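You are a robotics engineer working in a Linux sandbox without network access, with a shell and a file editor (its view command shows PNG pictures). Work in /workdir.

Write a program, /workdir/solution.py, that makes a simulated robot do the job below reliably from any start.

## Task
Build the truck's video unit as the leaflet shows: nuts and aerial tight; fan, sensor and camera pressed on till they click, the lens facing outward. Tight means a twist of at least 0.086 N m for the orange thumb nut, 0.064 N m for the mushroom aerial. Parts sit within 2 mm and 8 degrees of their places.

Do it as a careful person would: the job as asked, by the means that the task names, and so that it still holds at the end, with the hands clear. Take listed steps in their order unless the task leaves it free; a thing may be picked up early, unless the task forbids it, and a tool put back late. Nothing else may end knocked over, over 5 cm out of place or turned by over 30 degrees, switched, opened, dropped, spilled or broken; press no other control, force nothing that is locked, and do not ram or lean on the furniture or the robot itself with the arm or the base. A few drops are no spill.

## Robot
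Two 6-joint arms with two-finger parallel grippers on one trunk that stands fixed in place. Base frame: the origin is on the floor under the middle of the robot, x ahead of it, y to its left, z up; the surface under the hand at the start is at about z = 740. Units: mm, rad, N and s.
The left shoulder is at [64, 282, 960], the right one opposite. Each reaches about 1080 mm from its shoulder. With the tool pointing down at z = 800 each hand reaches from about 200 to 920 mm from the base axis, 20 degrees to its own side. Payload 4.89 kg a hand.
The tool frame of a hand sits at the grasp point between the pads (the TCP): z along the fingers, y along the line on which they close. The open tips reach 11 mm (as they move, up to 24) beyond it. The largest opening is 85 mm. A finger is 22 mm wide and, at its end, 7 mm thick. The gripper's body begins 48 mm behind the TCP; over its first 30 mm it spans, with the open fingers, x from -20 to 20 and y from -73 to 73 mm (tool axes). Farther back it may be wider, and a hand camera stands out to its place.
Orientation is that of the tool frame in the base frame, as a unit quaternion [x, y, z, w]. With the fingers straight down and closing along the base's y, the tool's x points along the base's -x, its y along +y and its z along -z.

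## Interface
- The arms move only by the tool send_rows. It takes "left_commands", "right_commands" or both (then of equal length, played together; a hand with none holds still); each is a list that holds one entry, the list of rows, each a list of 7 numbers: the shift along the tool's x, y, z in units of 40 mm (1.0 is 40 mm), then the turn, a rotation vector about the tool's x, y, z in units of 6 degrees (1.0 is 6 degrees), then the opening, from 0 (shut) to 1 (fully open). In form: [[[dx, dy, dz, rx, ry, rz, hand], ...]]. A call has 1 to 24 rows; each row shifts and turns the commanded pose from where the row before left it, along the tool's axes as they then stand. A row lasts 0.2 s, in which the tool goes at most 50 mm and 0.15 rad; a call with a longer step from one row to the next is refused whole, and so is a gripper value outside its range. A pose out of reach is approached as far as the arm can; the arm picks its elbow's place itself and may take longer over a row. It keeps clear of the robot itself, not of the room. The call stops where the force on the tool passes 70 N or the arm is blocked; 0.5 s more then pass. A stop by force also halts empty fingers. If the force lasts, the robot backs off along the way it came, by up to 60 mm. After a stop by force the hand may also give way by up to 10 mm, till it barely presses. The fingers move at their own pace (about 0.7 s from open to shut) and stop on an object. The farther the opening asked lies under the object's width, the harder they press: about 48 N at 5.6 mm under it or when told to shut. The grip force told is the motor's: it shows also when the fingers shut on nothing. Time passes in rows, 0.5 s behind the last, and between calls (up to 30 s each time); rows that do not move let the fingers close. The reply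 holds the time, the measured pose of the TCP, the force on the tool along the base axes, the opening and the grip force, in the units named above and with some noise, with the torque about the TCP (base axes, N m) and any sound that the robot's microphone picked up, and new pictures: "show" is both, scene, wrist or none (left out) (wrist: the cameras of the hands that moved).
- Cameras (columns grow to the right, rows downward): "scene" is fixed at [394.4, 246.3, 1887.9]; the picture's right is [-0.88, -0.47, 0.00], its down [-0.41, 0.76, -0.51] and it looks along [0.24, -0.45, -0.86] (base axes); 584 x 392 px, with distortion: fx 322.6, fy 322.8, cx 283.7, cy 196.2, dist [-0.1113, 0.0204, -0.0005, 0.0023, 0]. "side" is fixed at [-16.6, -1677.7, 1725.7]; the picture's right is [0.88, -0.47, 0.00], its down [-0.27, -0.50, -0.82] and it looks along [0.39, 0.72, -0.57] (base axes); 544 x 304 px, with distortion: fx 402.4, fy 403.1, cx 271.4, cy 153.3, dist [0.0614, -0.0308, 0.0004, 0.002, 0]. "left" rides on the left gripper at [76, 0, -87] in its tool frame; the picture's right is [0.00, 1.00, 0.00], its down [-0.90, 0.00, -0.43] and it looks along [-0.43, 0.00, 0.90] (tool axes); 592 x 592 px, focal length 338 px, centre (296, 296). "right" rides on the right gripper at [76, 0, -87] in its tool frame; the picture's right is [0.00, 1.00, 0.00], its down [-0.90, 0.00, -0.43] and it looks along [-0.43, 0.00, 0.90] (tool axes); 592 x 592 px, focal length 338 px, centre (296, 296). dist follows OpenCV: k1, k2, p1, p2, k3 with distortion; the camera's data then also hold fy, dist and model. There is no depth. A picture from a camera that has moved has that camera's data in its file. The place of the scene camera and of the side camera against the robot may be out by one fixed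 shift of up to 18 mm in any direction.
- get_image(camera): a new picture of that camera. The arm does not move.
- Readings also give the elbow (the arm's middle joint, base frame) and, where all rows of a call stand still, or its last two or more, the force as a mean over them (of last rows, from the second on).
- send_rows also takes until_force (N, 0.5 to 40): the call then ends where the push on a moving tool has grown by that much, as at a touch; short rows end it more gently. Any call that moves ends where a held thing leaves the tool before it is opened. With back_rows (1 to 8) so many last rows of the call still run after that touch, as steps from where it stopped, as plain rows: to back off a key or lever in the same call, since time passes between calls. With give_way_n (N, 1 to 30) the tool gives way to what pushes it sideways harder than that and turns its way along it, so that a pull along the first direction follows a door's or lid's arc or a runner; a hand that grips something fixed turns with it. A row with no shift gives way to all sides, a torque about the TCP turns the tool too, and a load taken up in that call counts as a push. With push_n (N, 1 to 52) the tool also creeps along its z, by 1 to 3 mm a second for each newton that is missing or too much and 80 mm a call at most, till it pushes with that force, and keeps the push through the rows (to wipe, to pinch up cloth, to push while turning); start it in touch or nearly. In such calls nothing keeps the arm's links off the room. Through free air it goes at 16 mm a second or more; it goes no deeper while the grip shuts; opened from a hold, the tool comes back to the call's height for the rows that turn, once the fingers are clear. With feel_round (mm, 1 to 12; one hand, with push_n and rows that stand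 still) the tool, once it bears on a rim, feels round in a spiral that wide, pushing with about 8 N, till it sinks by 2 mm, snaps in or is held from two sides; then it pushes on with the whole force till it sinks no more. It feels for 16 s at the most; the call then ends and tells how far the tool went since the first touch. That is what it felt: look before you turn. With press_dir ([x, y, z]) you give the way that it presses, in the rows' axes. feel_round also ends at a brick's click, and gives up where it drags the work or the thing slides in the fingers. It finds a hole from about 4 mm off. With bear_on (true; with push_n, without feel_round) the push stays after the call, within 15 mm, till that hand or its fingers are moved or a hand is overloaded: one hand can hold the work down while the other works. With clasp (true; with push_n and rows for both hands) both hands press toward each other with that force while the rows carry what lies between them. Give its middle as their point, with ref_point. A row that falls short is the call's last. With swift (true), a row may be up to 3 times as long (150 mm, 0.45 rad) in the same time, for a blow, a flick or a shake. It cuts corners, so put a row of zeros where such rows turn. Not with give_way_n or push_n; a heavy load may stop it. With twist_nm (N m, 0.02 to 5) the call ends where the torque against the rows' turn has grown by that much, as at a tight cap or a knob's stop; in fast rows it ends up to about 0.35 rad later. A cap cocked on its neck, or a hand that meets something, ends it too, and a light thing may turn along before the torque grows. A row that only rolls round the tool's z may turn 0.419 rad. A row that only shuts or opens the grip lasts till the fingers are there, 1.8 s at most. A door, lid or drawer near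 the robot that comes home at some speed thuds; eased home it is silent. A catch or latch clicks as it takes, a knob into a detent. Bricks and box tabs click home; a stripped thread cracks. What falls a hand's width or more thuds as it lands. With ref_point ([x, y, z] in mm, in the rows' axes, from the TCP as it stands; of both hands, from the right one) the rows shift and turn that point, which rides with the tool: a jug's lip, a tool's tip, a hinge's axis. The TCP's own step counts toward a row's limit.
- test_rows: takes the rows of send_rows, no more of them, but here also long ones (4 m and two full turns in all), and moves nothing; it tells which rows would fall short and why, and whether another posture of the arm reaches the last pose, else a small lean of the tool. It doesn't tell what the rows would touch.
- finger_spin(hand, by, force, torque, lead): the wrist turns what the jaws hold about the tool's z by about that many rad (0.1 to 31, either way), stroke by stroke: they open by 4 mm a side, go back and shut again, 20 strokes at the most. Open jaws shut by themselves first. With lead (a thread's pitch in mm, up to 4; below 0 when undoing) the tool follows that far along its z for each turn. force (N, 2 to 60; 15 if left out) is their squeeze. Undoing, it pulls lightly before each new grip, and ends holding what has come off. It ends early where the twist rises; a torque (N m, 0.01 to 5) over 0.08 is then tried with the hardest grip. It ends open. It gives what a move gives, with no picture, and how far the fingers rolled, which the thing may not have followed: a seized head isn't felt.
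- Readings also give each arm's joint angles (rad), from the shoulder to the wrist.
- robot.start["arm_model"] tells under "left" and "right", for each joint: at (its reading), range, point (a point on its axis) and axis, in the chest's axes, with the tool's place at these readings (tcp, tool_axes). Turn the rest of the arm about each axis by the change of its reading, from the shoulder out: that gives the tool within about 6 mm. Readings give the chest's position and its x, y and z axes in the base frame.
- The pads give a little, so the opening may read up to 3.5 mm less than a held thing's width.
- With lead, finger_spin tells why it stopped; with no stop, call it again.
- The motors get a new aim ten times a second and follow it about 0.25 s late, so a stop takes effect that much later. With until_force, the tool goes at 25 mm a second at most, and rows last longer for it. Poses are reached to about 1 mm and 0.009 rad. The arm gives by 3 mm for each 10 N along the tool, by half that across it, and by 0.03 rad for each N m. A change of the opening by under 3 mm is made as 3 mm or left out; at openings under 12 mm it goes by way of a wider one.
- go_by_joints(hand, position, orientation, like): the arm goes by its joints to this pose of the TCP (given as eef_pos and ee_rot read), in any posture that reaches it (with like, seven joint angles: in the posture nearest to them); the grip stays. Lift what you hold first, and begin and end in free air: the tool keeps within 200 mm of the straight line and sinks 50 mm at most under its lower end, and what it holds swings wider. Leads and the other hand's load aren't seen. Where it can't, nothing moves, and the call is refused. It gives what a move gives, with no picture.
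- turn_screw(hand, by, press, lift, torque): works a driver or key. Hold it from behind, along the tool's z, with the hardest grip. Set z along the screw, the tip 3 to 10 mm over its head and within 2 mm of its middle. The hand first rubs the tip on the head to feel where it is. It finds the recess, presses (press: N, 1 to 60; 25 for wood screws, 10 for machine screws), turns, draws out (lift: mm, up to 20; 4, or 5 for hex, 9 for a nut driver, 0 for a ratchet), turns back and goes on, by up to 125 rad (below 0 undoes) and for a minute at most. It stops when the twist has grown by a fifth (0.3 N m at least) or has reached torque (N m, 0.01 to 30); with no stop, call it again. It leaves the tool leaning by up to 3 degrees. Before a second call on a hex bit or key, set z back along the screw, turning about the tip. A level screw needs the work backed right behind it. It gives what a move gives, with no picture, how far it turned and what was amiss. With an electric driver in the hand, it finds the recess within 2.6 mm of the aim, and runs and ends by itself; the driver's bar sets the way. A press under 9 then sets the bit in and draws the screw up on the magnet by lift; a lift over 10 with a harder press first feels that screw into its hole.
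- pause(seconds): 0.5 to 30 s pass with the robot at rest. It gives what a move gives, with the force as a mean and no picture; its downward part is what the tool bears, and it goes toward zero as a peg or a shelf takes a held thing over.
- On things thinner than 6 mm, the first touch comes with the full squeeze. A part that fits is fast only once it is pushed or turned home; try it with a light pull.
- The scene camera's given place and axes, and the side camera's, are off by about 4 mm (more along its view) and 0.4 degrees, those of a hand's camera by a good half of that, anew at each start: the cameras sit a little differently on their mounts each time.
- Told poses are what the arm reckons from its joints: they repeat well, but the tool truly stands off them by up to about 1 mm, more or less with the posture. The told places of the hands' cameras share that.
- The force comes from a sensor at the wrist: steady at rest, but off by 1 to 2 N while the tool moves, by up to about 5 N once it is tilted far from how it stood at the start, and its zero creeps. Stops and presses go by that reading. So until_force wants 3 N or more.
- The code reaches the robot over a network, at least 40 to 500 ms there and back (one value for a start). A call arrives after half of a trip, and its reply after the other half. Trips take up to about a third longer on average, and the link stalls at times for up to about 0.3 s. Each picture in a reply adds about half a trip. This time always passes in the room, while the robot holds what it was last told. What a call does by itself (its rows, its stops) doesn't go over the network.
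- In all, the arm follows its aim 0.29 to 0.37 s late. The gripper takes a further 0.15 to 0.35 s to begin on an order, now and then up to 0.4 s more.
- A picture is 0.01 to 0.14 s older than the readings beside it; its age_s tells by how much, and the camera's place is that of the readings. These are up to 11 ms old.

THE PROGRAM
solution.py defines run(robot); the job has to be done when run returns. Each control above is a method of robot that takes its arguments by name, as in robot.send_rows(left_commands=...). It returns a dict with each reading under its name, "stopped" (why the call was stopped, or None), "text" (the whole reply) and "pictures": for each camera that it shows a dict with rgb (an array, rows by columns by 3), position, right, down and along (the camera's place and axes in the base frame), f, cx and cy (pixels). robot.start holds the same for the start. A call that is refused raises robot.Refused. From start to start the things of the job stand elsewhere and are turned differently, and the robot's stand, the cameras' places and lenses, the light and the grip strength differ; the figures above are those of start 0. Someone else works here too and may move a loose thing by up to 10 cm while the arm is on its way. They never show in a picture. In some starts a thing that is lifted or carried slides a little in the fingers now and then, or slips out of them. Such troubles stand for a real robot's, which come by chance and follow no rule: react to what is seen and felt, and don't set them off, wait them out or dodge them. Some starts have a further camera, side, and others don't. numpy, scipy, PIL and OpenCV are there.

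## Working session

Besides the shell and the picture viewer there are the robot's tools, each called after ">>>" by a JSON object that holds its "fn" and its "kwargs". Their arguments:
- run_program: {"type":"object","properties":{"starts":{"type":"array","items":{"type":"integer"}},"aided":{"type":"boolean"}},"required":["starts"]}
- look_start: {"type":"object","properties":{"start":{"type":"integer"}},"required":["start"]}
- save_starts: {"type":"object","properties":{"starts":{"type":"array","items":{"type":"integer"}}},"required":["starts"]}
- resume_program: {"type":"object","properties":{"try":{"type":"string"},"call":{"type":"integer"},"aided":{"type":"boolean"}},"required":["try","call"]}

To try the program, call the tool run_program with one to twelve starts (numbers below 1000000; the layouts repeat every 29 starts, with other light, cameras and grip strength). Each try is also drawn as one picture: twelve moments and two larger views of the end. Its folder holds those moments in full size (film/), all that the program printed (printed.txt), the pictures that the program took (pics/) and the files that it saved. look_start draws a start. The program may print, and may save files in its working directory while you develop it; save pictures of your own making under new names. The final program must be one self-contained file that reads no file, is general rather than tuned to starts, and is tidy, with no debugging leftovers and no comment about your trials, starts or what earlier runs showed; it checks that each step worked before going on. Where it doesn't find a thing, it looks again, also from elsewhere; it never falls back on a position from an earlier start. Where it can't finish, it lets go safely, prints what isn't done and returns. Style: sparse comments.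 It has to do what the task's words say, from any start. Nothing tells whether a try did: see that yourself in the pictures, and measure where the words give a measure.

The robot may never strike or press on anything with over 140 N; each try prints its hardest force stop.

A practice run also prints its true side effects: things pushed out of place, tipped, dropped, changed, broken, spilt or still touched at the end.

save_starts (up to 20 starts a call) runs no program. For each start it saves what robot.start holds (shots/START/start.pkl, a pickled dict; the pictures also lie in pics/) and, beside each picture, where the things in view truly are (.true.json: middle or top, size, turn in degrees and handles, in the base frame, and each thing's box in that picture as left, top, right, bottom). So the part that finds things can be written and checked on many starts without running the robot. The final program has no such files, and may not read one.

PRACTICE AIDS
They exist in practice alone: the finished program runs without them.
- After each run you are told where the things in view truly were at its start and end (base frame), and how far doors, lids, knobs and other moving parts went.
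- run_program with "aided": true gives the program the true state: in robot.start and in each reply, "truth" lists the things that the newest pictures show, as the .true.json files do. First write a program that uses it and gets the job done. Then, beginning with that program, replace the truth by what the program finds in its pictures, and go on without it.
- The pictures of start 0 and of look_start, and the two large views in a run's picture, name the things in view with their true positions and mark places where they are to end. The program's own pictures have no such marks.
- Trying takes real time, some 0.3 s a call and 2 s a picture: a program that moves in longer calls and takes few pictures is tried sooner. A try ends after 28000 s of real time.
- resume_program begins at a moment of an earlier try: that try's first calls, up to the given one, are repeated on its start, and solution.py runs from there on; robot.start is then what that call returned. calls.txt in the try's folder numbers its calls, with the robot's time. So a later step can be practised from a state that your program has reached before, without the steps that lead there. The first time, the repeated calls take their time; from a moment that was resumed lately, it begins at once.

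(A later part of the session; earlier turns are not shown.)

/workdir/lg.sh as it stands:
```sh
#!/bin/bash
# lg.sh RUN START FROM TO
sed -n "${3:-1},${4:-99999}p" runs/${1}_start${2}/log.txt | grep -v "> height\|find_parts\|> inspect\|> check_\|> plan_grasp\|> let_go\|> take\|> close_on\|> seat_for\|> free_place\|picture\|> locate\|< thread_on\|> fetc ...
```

```bash
cd /workdir && sed -n 520,620p p3_job.py && cat p2_arm.py
```

```text
        arm.settle(tool.shifted(EZ * drop), EZ * 24)
        if arm.lower(drop, until=5):
            raise Trouble(f'the fingers met something over the {step.kind}')
        arm.jaws(0)
        if abs(arm.opening - width) > 3:
            raise Trouble(f'the fingers did not get the {step.kind}')
        arm.push(5, rows=12, roll=.3, twist_nm=TIGHT[step.kind])
        arm.jaws(width + SPARE)
        stops = 0
        for _ in range(7):
            arm.settle(Pose(arm.pose.R, tool.t), EZ * 24)
            reply = arm.twirl(3 if stops else 18, TIGHT_MARGIN[step.kind] * TIGHT[step.kind])
            if 'nothing' in reply['text']:
                break
            stops = stops + 1 if 'rose to the torque' in reply['text'] else 0
            if stops == 2:
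                return
        raise Trouble(f'the {step.kind} did not come tight')

    def clicked(self):
        return any(arm.snaps for arm in self.arms.values())

    def press(self, step):
        """Presses on the part with the shut fingers till it clicks."""
        arm = self.arm
        arm.settle(self.come_down_on(step, step.bears + HEIGHT[step.kind] + 5, 0, arm.spin * arm.joints[5]), EZ * 24)
        arm.lower(9, until=5)
        for force in (30, 52, 52):
            arm.push(force, rows=8)
            if self.clicked():
                return
        raise Trouble(f'the {step.kind} did not click')

    def install(self, index):
        step = STEPS[index]
        if len(self.placed) > index:
            seat = self.placed.pop().pose
        else:
            if self.held and not (self.held.kind == step.kind and self.grasp.grip.floor):
                self.put_aside()
            if not self.held:
                self.tidy()
                self.fetch(step.kind)
            seat = self.thread_on(step)
            if step.kind in CLICKS:
                self.arm.push(15)
            self.let_go()
        self.confirm(step, seat)
        if step.kind in TIGHT:
            self.tighten(step)
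        elif step.kind in CLICKS and not self.clicked():
            self.press(step)
        self.placed[-1].pose.t[2] = step.seat

    def recover(self):
        arm = self.arm
        self.retries += 1
        if not arm.holds:
            self.held, self.lost_at = None, arm.pose(EZ * 24) if self.lost_at is None else self.lost_at
            if arm.grip == 0:
                arm.jaws(arm.opening + SPARE)
        arm.move(self.aloft(arm.aim), pace=20)

    def persist(self, action, *details):
        for tries_left in range(6, -1, -1):
            try:
                if tries_left < 6 and self.mount:
                    self.recover()
                return action(*details)
            except (Trouble, self.robot.Refused) as trouble:
                print(f'{trouble}{"; trying again" if tries_left else ""}')
        raise Trouble('no try is left')

    def build(self, index):
        self.retries = 0
        for arm in self.arms.values():
            arm.snaps = 0
        self.persist(self.install, index)

    def withdraw(self):
        if self.held:
            self.put_aside()
        self.park(self.arm)


def run(robot):
    job, done = Job(robot), 0
    try:
        job.persist(job.locate_mount)
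        for side in ('right', 'left'):
            job.persist(job.get_bearings, side)
        while done < len(STEPS):
            job.build(done)
            done += 1
    except Trouble:
        print('Not done:', ', '.join(step.kind for step in STEPS[done:]))
    try:
        job.persist(job.withdraw)
    except Trouble:
        print('The hands are not clear.')


# ---------------------------------------------------------------- the arms

PITCH = .5


class Trouble(Exception):
    """A step went wrong in a way that a fresh look may mend."""


class Arm:
    def __init__(self, robot, side):
        self.robot, self.side, self.sign, self.eye = robot, side, 1 if side == 'left' else -1, Eye()
        model = robot.start['arm_model'][side]
        chest = Pose(np.transpose(robot.start['chest axes']), robot.start['chest position'])
        self.used = np.any(model['axis'], axis=1)
        self.zero, self.limits = np.array(model['at'])[self.used], np.array(model['range'])[self.used]
        self.pivots, self.axes = chest(model['point'])[self.used], (model['axis'] @ chest.R.T)[self.used]
        self.tool_at_zero = chest * Pose(nearest_rotation(np.transpose(model['tool_axes'])), model['tcp'])
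        self.spin = np.sign(self.axes[5] @ self.tool_at_zero.R[:, 2])
        self.snaps = self.holds = 0
        self.read(robot.start)
        self.aim, self.grip = self.pose, min(self.opening, 85)

    def read(self, reply):
        def value(name):
            return np.array(reply[f'{self.side}_{name}'], float)

        self.pose = Pose(Rotation.from_quat(value('ee_rot')).as_matrix(), value('eef_pos'))
        self.opening, self.force, self.joints = float(value('opening')), value('contact_force'), value('joint angles')[self.used]
        self.snaps += any(line.startswith('heard') and 'snap' in line for line in reply['text'].splitlines())
        return reply

    def forward(self, joints):
        link, pivots, axes = Pose(np.eye(3), np.zeros(3)), [], []
        for pivot, axis, turn in zip(self.pivots, self.axes, joints - self.zero):
            pivots.append(link(pivot))
            axes.append(link.R @ axis)
            R = rot(unit(axis) * turn)
            link = link * Pose(R, pivot - R @ pivot)
        return link * self.tool_at_zero, np.array(pivots), np.array(axes)

    def solve(self, pose):
        """Joint angles for the pose in the present posture, with some room to the limits and the table, or None."""
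        joints = self.zero.copy()
        joints[5] += self.spin * np.radians(heading(self.tool_at_zero.R.T @ pose.R[:, 0]))
        stretched = 0
        for _ in range(25):
            tool, pivots, axes = self.forward(joints)
            error = np.r_[pose.t - tool.t, 300 * rotvec(pose.R @ tool.R.T)]
            if np.linalg.norm(error) < .5:
                joints[5] = (joints[5] + np.pi) % (2 * np.pi) - np.pi
                room = np.minimum(joints - self.limits[:, 0], self.limits[:, 1] - joints)
                return joints if room.min() > .12 and room[5] > .25 and pivots[:, 2].min() > TABLE_Z + 100 else None
            J = np.vstack([np.cross(axes, tool.t - pivots).T, 300 * axes.T])
            step = np.linalg.solve(J.T @ J + 20 * np.eye(6), J.T @ error)
            joints += step * min(1, .5 / abs(step).max())
            stretched += joints[2] < .1
            joints[2] = max(joints[2], .1)
            if stretched > 2:
                return None

    def within_reach(self, pose):
        """The pose, drawn toward the shoulder as far as needed."""
        inward = unit((self.pivots[0] - pose.t) * [1, 1, 0])
        return next((p for p in (pose.shifted(inward * d) for d in range(0, 200, 8)) if self.solve(p) is not None), pose)

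    def rows(self, target, pace):
        start = self.aim
        tilt = rotvec(swing(start.R[:, 2], target.R[:, 2]))
        roll = np.radians(heading(start.R.T @ rot(-tilt) @ target.R[:, 0]))
        if abs(roll) > .1 and (goal := self.solve(target)) is not None:
            roll += 2 * np.pi * np.round((self.spin * (goal[5] - self.joints[5]) - roll) / (2 * np.pi))
        way = target.t - start.t
        count = int(np.ceil(max(np.linalg.norm(way) / pace, (np.linalg.norm(tilt) + abs(roll)) / .145, 1)))
        turns = [rot(tilt * s) @ start.R @ rot(EZ * roll * s) for s in np.linspace(0, 1, count + 1)]
        return [np.r_[a.T @ way / count / 40, rotvec(a.T @ b) / np.radians(6), self.grip / 85].tolist() for a, b in zip(turns, turns[1:])]

    def send(self, rows, **options):
        """Plays the rows and tells why they were stopped, if they were."""
        stopped = self.read(self.robot.send_rows(**{f'{self.side}_commands': [rows]}, **options))['stopped']
        if stopped:
            self.aim = self.pose
        if self.holds and (self.opening < self.holds - 4.5 or 'left the tool' in str(stopped)):
            self.holds, self.aim = 0, self.pose
            raise Trouble('the part slipped out of the fingers')
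        return stopped

    def move(self, target, opening=None, pace=45, until=None):
        """Goes straight to the target; with until (N) it may end at a touch, and tells whether it did."""
        self.grip = self.grip if opening is None else min(opening, 85)
        for _ in range(2):
            rows = self.rows(target, pace)
            for i in range(0, len(rows), 24):
                if stopped := self.send(rows[i:i + 24], **({'until_force': until} if until else {})):
                    if until:
                        return True
                    raise Trouble(f'the {self.side} arm was stopped: {stopped}')
            self.aim = target
            short = np.linalg.norm(self.pose.t - target.t) + 100 * np.linalg.norm(rotvec(self.pose.R @ target.R.T))
            if until or short < 5:
                return False
            if np.linalg.norm(self.force) > 12:
                break
            self.aim = self.pose
        raise Trouble(f'the {self.side} arm fell short')

    def lower(self, depth, until, pace=3):
        return self.move(self.aim.shifted(-EZ * depth), pace=pace, until=until)

    def rise(self, height):
        self.move(self.aim.shifted(EZ * height), pace=20)

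    def settle(self, target, point=np.zeros(3), within=.5):
        """Goes to the target and trims until that point of the tool is in its place."""
        self.move(target)
        for _ in range(5):
            miss = target(point) - self.pose(point)
            if np.hypot(*miss[:2]) < within and abs(miss[2]) < 1.2:
                break
            self.send(self.rows(self.aim.shifted(.6 * miss), 45))
            self.aim = self.aim.shifted(.6 * miss)

    def push(self, force, rows=6, roll=0, **options):
        """Presses straight down, rolling by that much (rad) in each row."""
        row = [0, 0, 0, 0, 0, roll / np.radians(6), self.grip / 85]
        stopped = self.send([row] * rows, push_n=force, press_dir=(self.pose.R.T @ -EZ).tolist(), **options)
        if not stopped:
            self.aim = self.pose.shifted(-EZ * .46 * np.clip(self.force[2], 0, force))  # the aim stays where the arm's give left it
        return stopped

    def jaws(self, opening):
        self.grip, self.holds = min(opening, 85), 0
        self.send([[0.] * 6 + [self.grip / 85]])

    def twirl(self, by, torque):
        reply = self.read(self.robot.finger_spin(hand=self.side, by=by, force=30, torque=torque, lead=PITCH))
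        self.aim, self.grip = self.pose, self.opening
        return reply

    def upward_force(self):
        self.read(self.robot.pause(seconds=.5))
        return self.force[2]

    def look(self):
        self.read(self.robot.pause(seconds=.5))
        return View(self.robot.get_image(camera=self.side)['pictures'][self.side], self.eye, self.pose, self.opening)


# ---------------------------------------------------------------- room for the hand

def hand_points(shut, opened):
    """Points on the hand's outside while it closes from one opening to the other: FINGERS on the fingers, then the rest."""
    w, far, t, elbow = shut / 2 + .5, opened / 2, tip_z(shut), 62 + .13 * opened
    finger = np.vstack([box(np.linspace(-11, 11, 7), np.linspace(w, far + 7, 4), [t]),
                        box((-11, 11), (w, far + 7), t - np.arange(4, 33, 4)), box((-8, 0, 8), [far + 12.5], t - np.arange(6, 33, 5))])
    link = [box((-17, 0, 17), [y], [z]) for y, z in np.linspace((far + 30, t - 40), (elbow, -57), 4)]
    rest = np.vstack([box((-15, 0, 15), far + np.array([2, 15]), [t - 40]), box((-19, 19), np.linspace(7, elbow - 8, 4), (-48, -62)),
                      box((-56, -42, 56, 70, 84), (7, 20), [-80]), box((-56, 94), (7, 20), (-92, -104, -116))] + link)
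    mirror = [1, -1, 1]
    return np.vstack([finger, finger * mirror, rest, rest * mirror, ring(38, -80, n=12), ring(50, -170, n=8), ring(90, -250, n=8)])


FINGERS = 2 * (28 + 32 + 18)


def widened(heights, radius):
    return cv2.dilate(heights, cv2.getStructuringElement(cv2.MORPH_ELLIPSE, (2 * radius + 1,) * 2))


def read_grid(grid, origin, points):
    """The values at these points of a grid that spans a square metre."""
    cell = np.clip(np.round((points[..., :2] - origin) * len(grid) / 1000), 0, len(grid) - 1).astype(int)
    return grid[cell[..., 1], cell[..., 0]]


def past_leaflet(points, mount):
    """How far the points reach into the space where the leaflet may lean, behind the board."""
    up = points[..., 2] - TABLE_Z
    return np.maximum((points[..., 0] - mount.t[0] - 160 - .45 * up) * (up > 35), 0).max(-1)


class Clutter:
    """How high unknown things may stand round the work, carved down by the pictures, on a 4 mm grid."""

    def __init__(self, centre):
        self.origin, self.heights = centre[:2] - 500, np.full((250, 250), 100, np.float32)

    def carve(self, view, board, known):
        wood, green, covered = view.mask('wood'), view.rgb[..., 1], view.cover(known, 4)
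        lit = green > .6 * np.median(green[wood] if wood.any() else green)
        other = np.uint8(~(wood | view.mask('white') & lit) & (covered == 0))
        unseen = cv2.morphologyEx(other, cv2.MORPH_OPEN, np.ones((5, 5), np.uint8)) | view.hidden
        taken = np.zeros(self.heights.shape, np.uint8)
        for h in [board] + known:
            cv2.fillConvexPoly(taken, cv2.convexHull(np.int32((h[:, :2] - self.origin) * 2)), 1, shift=3)
        for up in range(0, 100, 8):
            rows, columns = np.nonzero(self.heights > up)
            pixels = view.project(np.c_[self.origin + 4 * np.c_[columns, rows], np.full(len(rows), TABLE_Z + 3 + up)])
            empty = view.sees(pixels, unseen) & (view.sees(pixels, covered) | (taken[rows, columns] > 0))
            self.heights[rows[empty], columns[empty]] = up

    def lift(self, points):
        """How far the points must rise to clear it."""
        return max((TABLE_Z + read_grid(widened(self.heights, 2), self.origin, points) - points[:, 2]).max(), 0)


class Room:
    """Heights of the known things on a millimetre grid, with the clutter round them."""

    def __init__(self, mount, hulls, clutter):
        self.mount, self.origin, self.table = mount, clutter.origin, mount.t[2] - PLATE[2] - BOARD[2]
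        heights = np.full((1000, 1000), self.table, np.float32)
        for h in sorted(hulls, key=lambda h: h[:, 2].max()):
            cv2.fillConvexPoly(heights, cv2.convexHull(np.int32((h[:, :2] - self.origin) * 8)), float(h[:, 2].max()), shift=3)
        self.heights = {reach: widened(heights, reach) for reach in (1, 4, 9)}
        self.clutter = [widened(cv2.medianBlur(clutter.heights, 3), reach) for reach in (1, 4)]

    def over(self, points, reach):
        """How high the points are over the known things within that reach of them."""
        return points[..., 2] - read_grid(self.heights[reach], self.origin, points)

    def gap(self, hand, reach=1):
        return min(self.over(hand[:FINGERS], reach).min(), self.over(hand[FINGERS:], 9).min() - 2)

    def risk(self, points):
        """How far the points stray into what no picture has shown empty, or toward the leaflet."""
        up = points[..., 2] - self.table
        inside, beside = (up < read_grid(grid, self.origin, points) for grid in self.clutter)
        doubt = (inside + .4 * beside * (up > 25)) * np.interp(up, (40, 50), (1, .4))
        return 3 * np.sqrt(doubt.sum(-1)) + past_leaflet(points, self.mount) / 4


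# ---------------------------------------------------------------- grasps

# width between the pads, the closing axes, the points that the pads should cover, how low on the part the tips may go
# (None for a grip that only serves to move the part), and how unwelcome the grip is
Grip = namedtuple('Grip', 'width axes contact floor cost', defaults=[0])
Grasp = namedtuple('Grasp', 'pose grip axis cost risk')
AROUND = ring(1, 0, n=36)
SPARE = 7  # how much wider than a part the jaws open


def side_grip(width, low, high, floor):
    return Grip(width, AROUND, box([0], [0], np.linspace(low, high, 6)), floor, 0 if floor else 6)


def end_grip(length):
    return Grip(length, [EZ, -EZ], ring(3.5, length / 2, n=6), None, 6)


def block_grips(width, high):
    return [Grip(width, [EY, -EY], box((-6, 6), [0], (6, high)), 4), Grip(width, [EX, -EX], box([0], (-6, 6), (6, high)), 4)]


GRIPS = {
    'grommet': [side_grip(11.5, 3, 9, 1.3), end_grip(10)],
    'standoff': [side_grip(10, 5, 13, 2.5), end_grip(14)],
    'nut': [side_grip(16, 5, 19, 12.5), end_grip(20)],
    'aerial': [side_grip(22, 52, 63, 49), side_grip(8, 22, 32, None)],
    'fan': [side_grip(32, 4, 10, 1.5)],
    'sensor': [side_grip(24, 3.5, 8, 1.3)],
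    'camera': [Grip(24, [EY, -EY], box((-6, 6), [0], (12, 24)), 6), Grip(29.5, [EX, -EX], box([-4.75], (-4, 4), (14, 22)), None, 6)],
    'green board': block_grips(18, 11),
    'purple board': block_grips(24, 11),
}


def crosswise_grips(part):
    """Grips across a small part just as it lies, for where the fitting ones have no room."""
    if part.kind not in SPACERS + ('nut', 'camera'):
        return []
    middle, grips = EZ * HEIGHT[part.kind] / 2, []
    for axis in AROUND @ part.pose.R:
        along = (np.vstack(part.hulls()) - part.middle) @ part.pose.R @ axis
        grips.append(Grip(np.ptp(along), [axis], middle + axis * (along.max() + along.min()) / 2 + ring(3, 0, n=6) @ part.pose.R, None, 14))
    return grips


def tool_axes(closing, pointing):
    pointing = unit(pointing - closing * (closing @ pointing))
    return np.c_[np.cross(closing, pointing), closing, pointing]


def way_up(tool):
    """The steepest way up, per millimetre of height, on which the pads stay as far from a part as they are."""
    way = EZ - tool.R[:, 1] * tool.R[2, 1]
    return way / way[2]


def plan_grasp(arm, part, room, shun):
    """The best way for this arm to take the part, or None; shun holds the grasps that have failed."""
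    upright = angle(part.axis, EZ) < 50
    options = []
    for grip in GRIPS[part.kind] + crosswise_grips(part):
        contact = part.pose(grip.contact)
        points, tip = hand_points(grip.width, grip.width + SPARE), tip_z(grip.width)
        for axis in grip.axes:
            closing = part.pose.R @ axis
            if abs(closing[2]) > .62:
                continue
            square = [tool_axes(closing, -part.axis)] if upright and grip.floor else []
            for R in square + [about(closing, lean) @ tool_axes(closing, -EZ) for lean in (0, 8, -8, 16, -16, 28, -28, 38, -38)]:
                askew = angle(R[:, 2], -part.axis)
                for aside in (0, 6, -6):
                    depth = (contact @ R[:, 2]).max() - contact.mean(0) @ R[:, 2] + min(.45 * grip.width + 2, 7)
                    pose = Pose(R, contact.mean(0) + R @ [aside, 0, depth - tip])
                    if square:
                        pose = pose.shifted(R[:, 2] * min(part.pose.inv()(pose(points[:28]))[:, 2].min() - grip.floor, 0))
                    for _ in range(2):
                        pose = pose.shifted(-R[:, 2] * max(1.1 - room.gap(pose(points)), 0) / -R[2, 2])
                    local, hand = pose.inv()(contact), pose(points)
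                    cover = np.clip(np.minimum(tip - local[:, 2], 11.5 - abs(local[:, 0])) / 2.5, 0, 1).mean()
                    cover = min(cover * (2.2 if part.kind == 'nut' and upright else 1), 1)
                    if cover < .3 or min(room.gap(hand + way_up(pose) * up) for up in (0, 10, 22)) < .5:
                        continue
                    cost = (grip.cost + 25 * (1 - cover) + .12 * angle(R[:, 2], -EZ) + .015 * angle(R[:, 0], -EX) + .5 * abs(aside)
                            - .6 * min(room.gap(hand, 4), 0))
                    for failed in filter(None, shun):
                        cost += (closing @ failed.pose.R[:, 1]) ** 4 * (7 + 8 * (np.linalg.norm(pose.t - failed.pose.t) < 3))
                    if 'board' in part.kind or part.kind == 'camera':
                        cost += 6 * (R[:, 0] @ part.pose.R[:, 1] > .7)  # the wrist would be at its stop over the mount
                    if upright:
                        cost += 7 * (askew > 1 or aside != 0)
                    elif part.kind not in ROUND:
                        cost += .5 * max(askew - 55, 0) + 20 * (askew > 100 and R[:, 2] @ part.pose.R[:, 0] < -.1)  # not lens down
                    elif part.kind not in SPACERS:
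                        cost += 6 * (R[:, 0] @ part.axis < 0)
                    risk = room.risk(hand)
                    options.append(Grasp(pose, grip, axis, cost + 1.6 * risk, risk))
    return next((g for g in sorted(options, key=lambda g: g.cost) if arm.solve(g.pose) is not None), None)
```

```bash
cd /workdir && cat dev.py build.sh tr.sh rp.py && ls runs | tail -30 && df -h . | tail -1
```

```text
# ======== DEV ONLY ========
import pickle, time, traceback, sys, os
np.set_printoptions(precision=2, suppress=True, linewidth=200)
LOG = None
def log(*a):
    print(*a, file=LOG, flush=True)
def fmt(x):
    if isinstance(x, Pose): return 'P(%.1f %.1f %.1f|z%s h%.0f)' % (*x.t, np.round(x.R[:, 2], 2), heading(x.R[:, 0]))
    if isinstance(x, Part): return '<%s %.1f %.1f %.1f ax%s s%.2f low%.1f>' % (x.kind, *x.middle, np.round(x.axis, 2), x.score, x.lowest())
    if isinstance(x, Grasp): return 'G(%s w%g cost%.1f risk%.1f)' % (fmt(x.pose), x.grip.width, x.cost, x.risk)
    if isinstance(x, Step): return 'Step%s' % (tuple(x),)
    if isinstance(x, (list, tuple)): return '[' + ', '.join(fmt(y) for y in x[:20]) + ']'
    if isinstance(x, (float, np.floating)): return '%.2f' % x
    if isinstance(x, (View, Room, Arm)): return type(x).__name__
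    if isinstance(x, np.ndarray): return str(x).replace('\n', '')
    return str(x)
class Proxy:
    def __init__(s, r): s.r = r; s.start = r.start; s.Refused = r.Refused; s.n = BASE; s.truth = []; s.t = 0
    def __getattr__(s, name):
        def call(**k):
            o = getattr(s.r, name)(**k); s.n += 1; s.t = o.get('t', s.t)
            if s.t > CAP: raise KeyboardInterrupt('time cap')
            if 'truth' in o and name == 'get_image': s.truth = o['truth']
            side = k.get('hand') or k.get('camera') or ('left' if 'left_commands' in k else 'right' if 'right_commands' in k else JOB.arm.side if JOB.arm else 'right')
            if name == 'get_image':
                log('      #%d picture %s' % (s.n, side))
                PICS.append(dict(n=s.n, side=side, pic={a: b for a, b in o['pictures'][side].items() if a != 'rgb'}, truth=o.get('truth'), tool=(JOB.arm.pose.R, JOB.arm.pose.t), w=JOB.arm.opening,
                                 eye=(JOB.arm.eye.offset, JOB.arm.eye.wood), held=JOB.held and (JOB.held.kind, JOB.held.pose.R, JOB.held.pose.t), mount=JOB.mount and (JOB.mount.R, JOB.mount.t.copy()), ctx=list(STACK), placed=[(p.kind, p.pose.R, p.pose.t.copy()) for p in JOB.placed]))
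            elif name != 'pause':
                kk = {a: (len(b[0]) if 'commands' in a else b) for a, b in k.items() if a != 'press_dir'}
                extra = [l for l in o['text'].split('\n') if not l.startswith(('left_', 'right_', 't:', 'chest')) and l.strip() and 'joints allow' not in l]
                log('      #%d t%.1f %s %s -> %s F%s w%.1f %s' % (s.n, s.t, '' if name == 'send_rows' else name, ' '.join('%s=%s' % (a.replace('_commands', ''), b) for a, b in kk.items()), o[side + '_eef_pos'], o[side + '_contact_force'], o[side + '_opening'], ('T%s ' % o[side + '_ft_torque'] if name != 'send_rows' or 'push_n' in k else '') + ' | '.join(extra).replace('the force on the tool changed by as much as was asked; the commanded pose now lies on the row\'s line, as far along as the tool got','TOUCH').replace(' (left hand)','')[:600]))
            return o
        return call
STACK = []; PICS = []; BASE = 0; JOB = None
def trace(owner, name, after=None):
    f = getattr(owner, name) if isinstance(owner, type) else owner[name]
    def g(*a, **k):
        if name == 'install': checkpoint(a[1])
        log(' ' * len(STACK) + '>', name, fmt([x for x in a if not isinstance(x, (RealJob, Arm, Room, View))]) if name != 'note' else '')
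        STACK.append(name)
        try: r = f(*a, **k)
        except Trouble as e:
            if not hasattr(e, 'told'): log('!!! TROUBLE', e); e.told = 1
            raise
        finally: STACK.pop()
        x = after(a[0], r) if after else '' if r is None else fmt(r)
        if x: log(' ' * len(STACK) + '<', name, x)
        return r
    setattr(owner, name, g) if isinstance(owner, type) else owner.__setitem__(name, g)
def near_truth(job, p):
    T = [t for t in job.robot.truth if p.kind.split()[0] in t['name']]
    if not T: return ''
    t = min(T, key=lambda t: np.linalg.norm(p.middle - t['centre']))
    return ' truth %s tilt %s yaw %s' % (t['centre'], t['tilt'], t['yaw'])
CLASSES = ('Pose', 'Part', 'Arm', 'Eye', 'Clutter')
def checkpoint(index):
    import zlib
    def enc(x):
        if type(x).__name__ in CLASSES: return {'__c': type(x).__name__, 'id': id(x), 'd': enc({k: v for k, v in x.__dict__.items() if k != 'robot'})}
        if isinstance(x, (Grasp, Grip)): return {'__t': type(x).__name__, 'v': enc(list(x))}
        if isinstance(x, dict): return {k: enc(v) for k, v in x.items()}
        if isinstance(x, (list, tuple)): return [enc(v) for v in x]
        return x
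    open('ck_%d.z' % JOB.robot.n, 'wb').write(zlib.compress(pickle.dumps(enc(dict(JOB.__dict__, robot=None, index=index))), 1))
    pickle.dump(PICS, open('pics.pkl', 'wb'))
    log('CHECKPOINT call', JOB.robot.n, 'step', index, 't%.0f' % JOB.robot.t, 'cpu %.0f' % time.process_time())
def restore(path, robot):
    import zlib
    seen = {}
    def dec(x):
        if isinstance(x, dict) and '__t' in x: return globals()[x['__t']](*dec(x['v']))
        if isinstance(x, dict) and '__c' in x:
            if x['id'] not in seen:
                seen[x['id']] = o = object.__new__(globals()[x['__c']]); o.__dict__ = dec(x['d'])
            return seen[x['id']]
        if isinstance(x, dict): return {k: dec(v) for k, v in x.items()}
        if isinstance(x, list): return [dec(v) for v in x]
        return x
    job = object.__new__(Job); job.__dict__ = dec(pickle.loads(zlib.decompress(open(path, 'rb').read())))
    job.robot = robot
    for a in job.arms.values(): a.robot = robot
    return job
for n in 'install fetch take slant set_down put_aside free_place seat_for thread_on height inspect search recover get_bearings press tighten confirm find_mount_again fallen_on_mount withdraw shift'.split():
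    if hasattr(Job, n): trace(Job, n)
trace(Job, 'locate', lambda j, r: fmt(r) + near_truth(j, r))
trace(Job, 'note')
trace(Job, 'sits')
trace(Job, 'check_hold', lambda j, r: fmt(j.held))
trace(Job, 'close_on', lambda j, r: fmt(j.held))
trace(Job, 'check_mount', lambda j, r: fmt(j.mount) + ' yaw %.2f %s' % (heading(j.mount.R[:, 0]), r))
trace(globals(), 'plan_grasp')
real_run, RealJob = run, Job
def run(robot):
    global LOG, JOB, BASE, Job
    LOG = open('log.txt', 'w')
    if RESUME: BASE = int(RESUME.split('ck_')[1][:-2])
    p = Proxy(robot)
    try:
        if RESUME:
            JOB = restore(RESUME, p)
            for index in range(JOB.index, min(STOP, len(STEPS))):
                JOB.build(index)
            JOB.withdraw()
        else:
            JOB = RealJob(p); Job = lambda r: JOB
            del STEPS[STOP:]
            real_run(p)
            if 'extra' in globals(): extra(JOB)
    except BaseException:
        log(traceback.format_exc()); print(traceback.format_exc()[-300:])
    pickle.dump(PICS, open('pics.pkl', 'wb'))
    print('placed', len(JOB.placed), 't %.0f' % p.t, 'cpu %.0f' % time.process_time())
#!/bin/bash
# [CAP=s] [EXTRA=file] build.sh [STOP] [RESUME]   |  build.sh final
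cd /workdir
cat p1_vision.py p2_arm.py p3_job.py > core.py
if [ "$1" = final ]; then cp core.py solution.py; exit; fi
{ cat core.py; echo "STOP=${1:-99}; RESUME='${2}'; CAP=${CAP:-2200}"; [ -n "$EXTRA" ] && cat $EXTRA; cat dev.py; } > solution.py
python -c "import ast;ast.parse(open('solution.py').read())"
#!/bin/bash
# tr.sh RUN START PATTERN BEFORE AFTER [nth]
n=$(grep -n "$3" runs/${1}_start$2/log.txt | sed -n "${6:-1}p" | cut -d: -f1); f=$((n-$4)); [ $f -lt 1 ] && f=1
./lg.sh $1 $2 $f $((n+$5)) | grep -v "^> note\|^< inspect\|^> sits" | uniq
import pickle,zlib,glob,cv2,numpy as np,os,re
import core
from core import *
np.set_printoptions(precision=2,suppress=True,linewidth=200)
def D(run,s): return '/workdir/runs/%s_start%d/'%(run,s)
def pics(run,s):
    P=pickle.load(open(D(run,s)+'pics.pkl','rb'))
    F=sorted((f for f in glob.glob(D(run,s)+'pics/*.png') if '/000_' not in f),key=lambda f:int(f.split('/')[-1].split('_')[0]))
    for m,f in zip(P,F): m['file']=f
    return P
def mkview(run,s,m,eye=None):
    f=m['file']
    pic=dict(m['pic'],rgb=cv2.imread(f)[...,::-1].copy())
    if eye is None: eye=Eye(); eye.offset,eye.wood=m['eye']
    v=View(pic,eye,Pose(*m['tool']),m['w']); v.meta=m
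    return v
def restore(run,s,call):
    seen={}
    def dec(x):
        if isinstance(x,dict) and '__t' in x: return getattr(core,x['__t'])(*dec(x['v']))
        if isinstance(x,dict) and '__c' in x:
            if x['id'] not in seen:
                seen[x['id']]=o=object.__new__(getattr(core,x['__c'])); o.__dict__=dec(x['d'])
            return seen[x['id']]
        if isinstance(x,dict): return {k:dec(v) for k,v in x.items()}
        if isinstance(x,list): return [dec(v) for v in x]
        return x
    cks=sorted(int(f.split('ck_')[1][:-2]) for f in glob.glob(D(run,s)+'ck_*.z'))
    c=max([c for c in cks if c<=call] or cks[:1])
    job=object.__new__(Job); job.__dict__=dec(pickle.loads(zlib.decompress(open(D(run,s)+'ck_%d.z'%c,'rb').read())))
    return job
def grid(ims,cols):
    ims=list(ims)
    while len(ims)%cols: ims.append(ims[0]*0)
    return np.vstack([np.hstack(ims[i:i+cols]) for i in range(0,len(ims),cols)])
def cropat(im,u,h,n):
    A=np.array([[n/(2*h),0,n/2-.5-u[0]*n/(2*h)],[0,n/(2*h),n/2-.5-u[1]*n/(2*h)]])
    return cv2.warpAffine(im,A,(n,n),flags=cv2.INTER_CUBIC)
def draw(view,part,h=None,n=200,centre=None,gain=1):
    c=part.middle if centre is None else centre
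    u=view.project(c); h=(h or 12+HEIGHT[part.kind]*.45+(22 if 'board' in part.kind else 8 if part.kind in('fan','sensor') else 0))*338/view.depth(c)
    im=cropat(np.uint8(np.clip(view.rgb*float(gain),0,255)),u,h,n).copy(); k=n/(2*h)
    for p,X,nn in outline(SHAPES[part.kind],part.pose,view):
        for q in (view.project(X)-u)*k+n/2-.5: cv2.circle(im,tuple(np.int32(q*8)),6,(0,255,255),-1,cv2.LINE_AA,3)
    return im
def label(im,t,y=12): cv2.putText(im,t,(3,y),0,.42,(0,0,0),3); cv2.putText(im,t,(3,y),0,.42,(255,255,255),1); return im
def save(im,f='v/a.png'): cv2.imwrite('/workdir/'+f,im[...,::-1])
NAME={'red grommet':'grommet','brass standoff':'standoff','orange thumb nut':'nut','mushroom aerial':'aerial','green power board':'green board','purple transmitter board':'purple board','round fan':'fan','yellow position sensor':'sensor','white camera':'camera'}
014_start39
014_start40
014_start43
014_start44
014_start46
014_start47
015_start22
015_start23
015_start24
015_start27
015_start28
015_start32
015_start35
015_start36
015_start41
015_start44
015_start45
015_start49
016_start24
016_start36
016_start45
016_start49
016_start58
016_start59
016_start60
016_start62
016_start63
016_start67
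016_start68
016_start69
/dev/vda        252G  6.5G   75G   8% /
```

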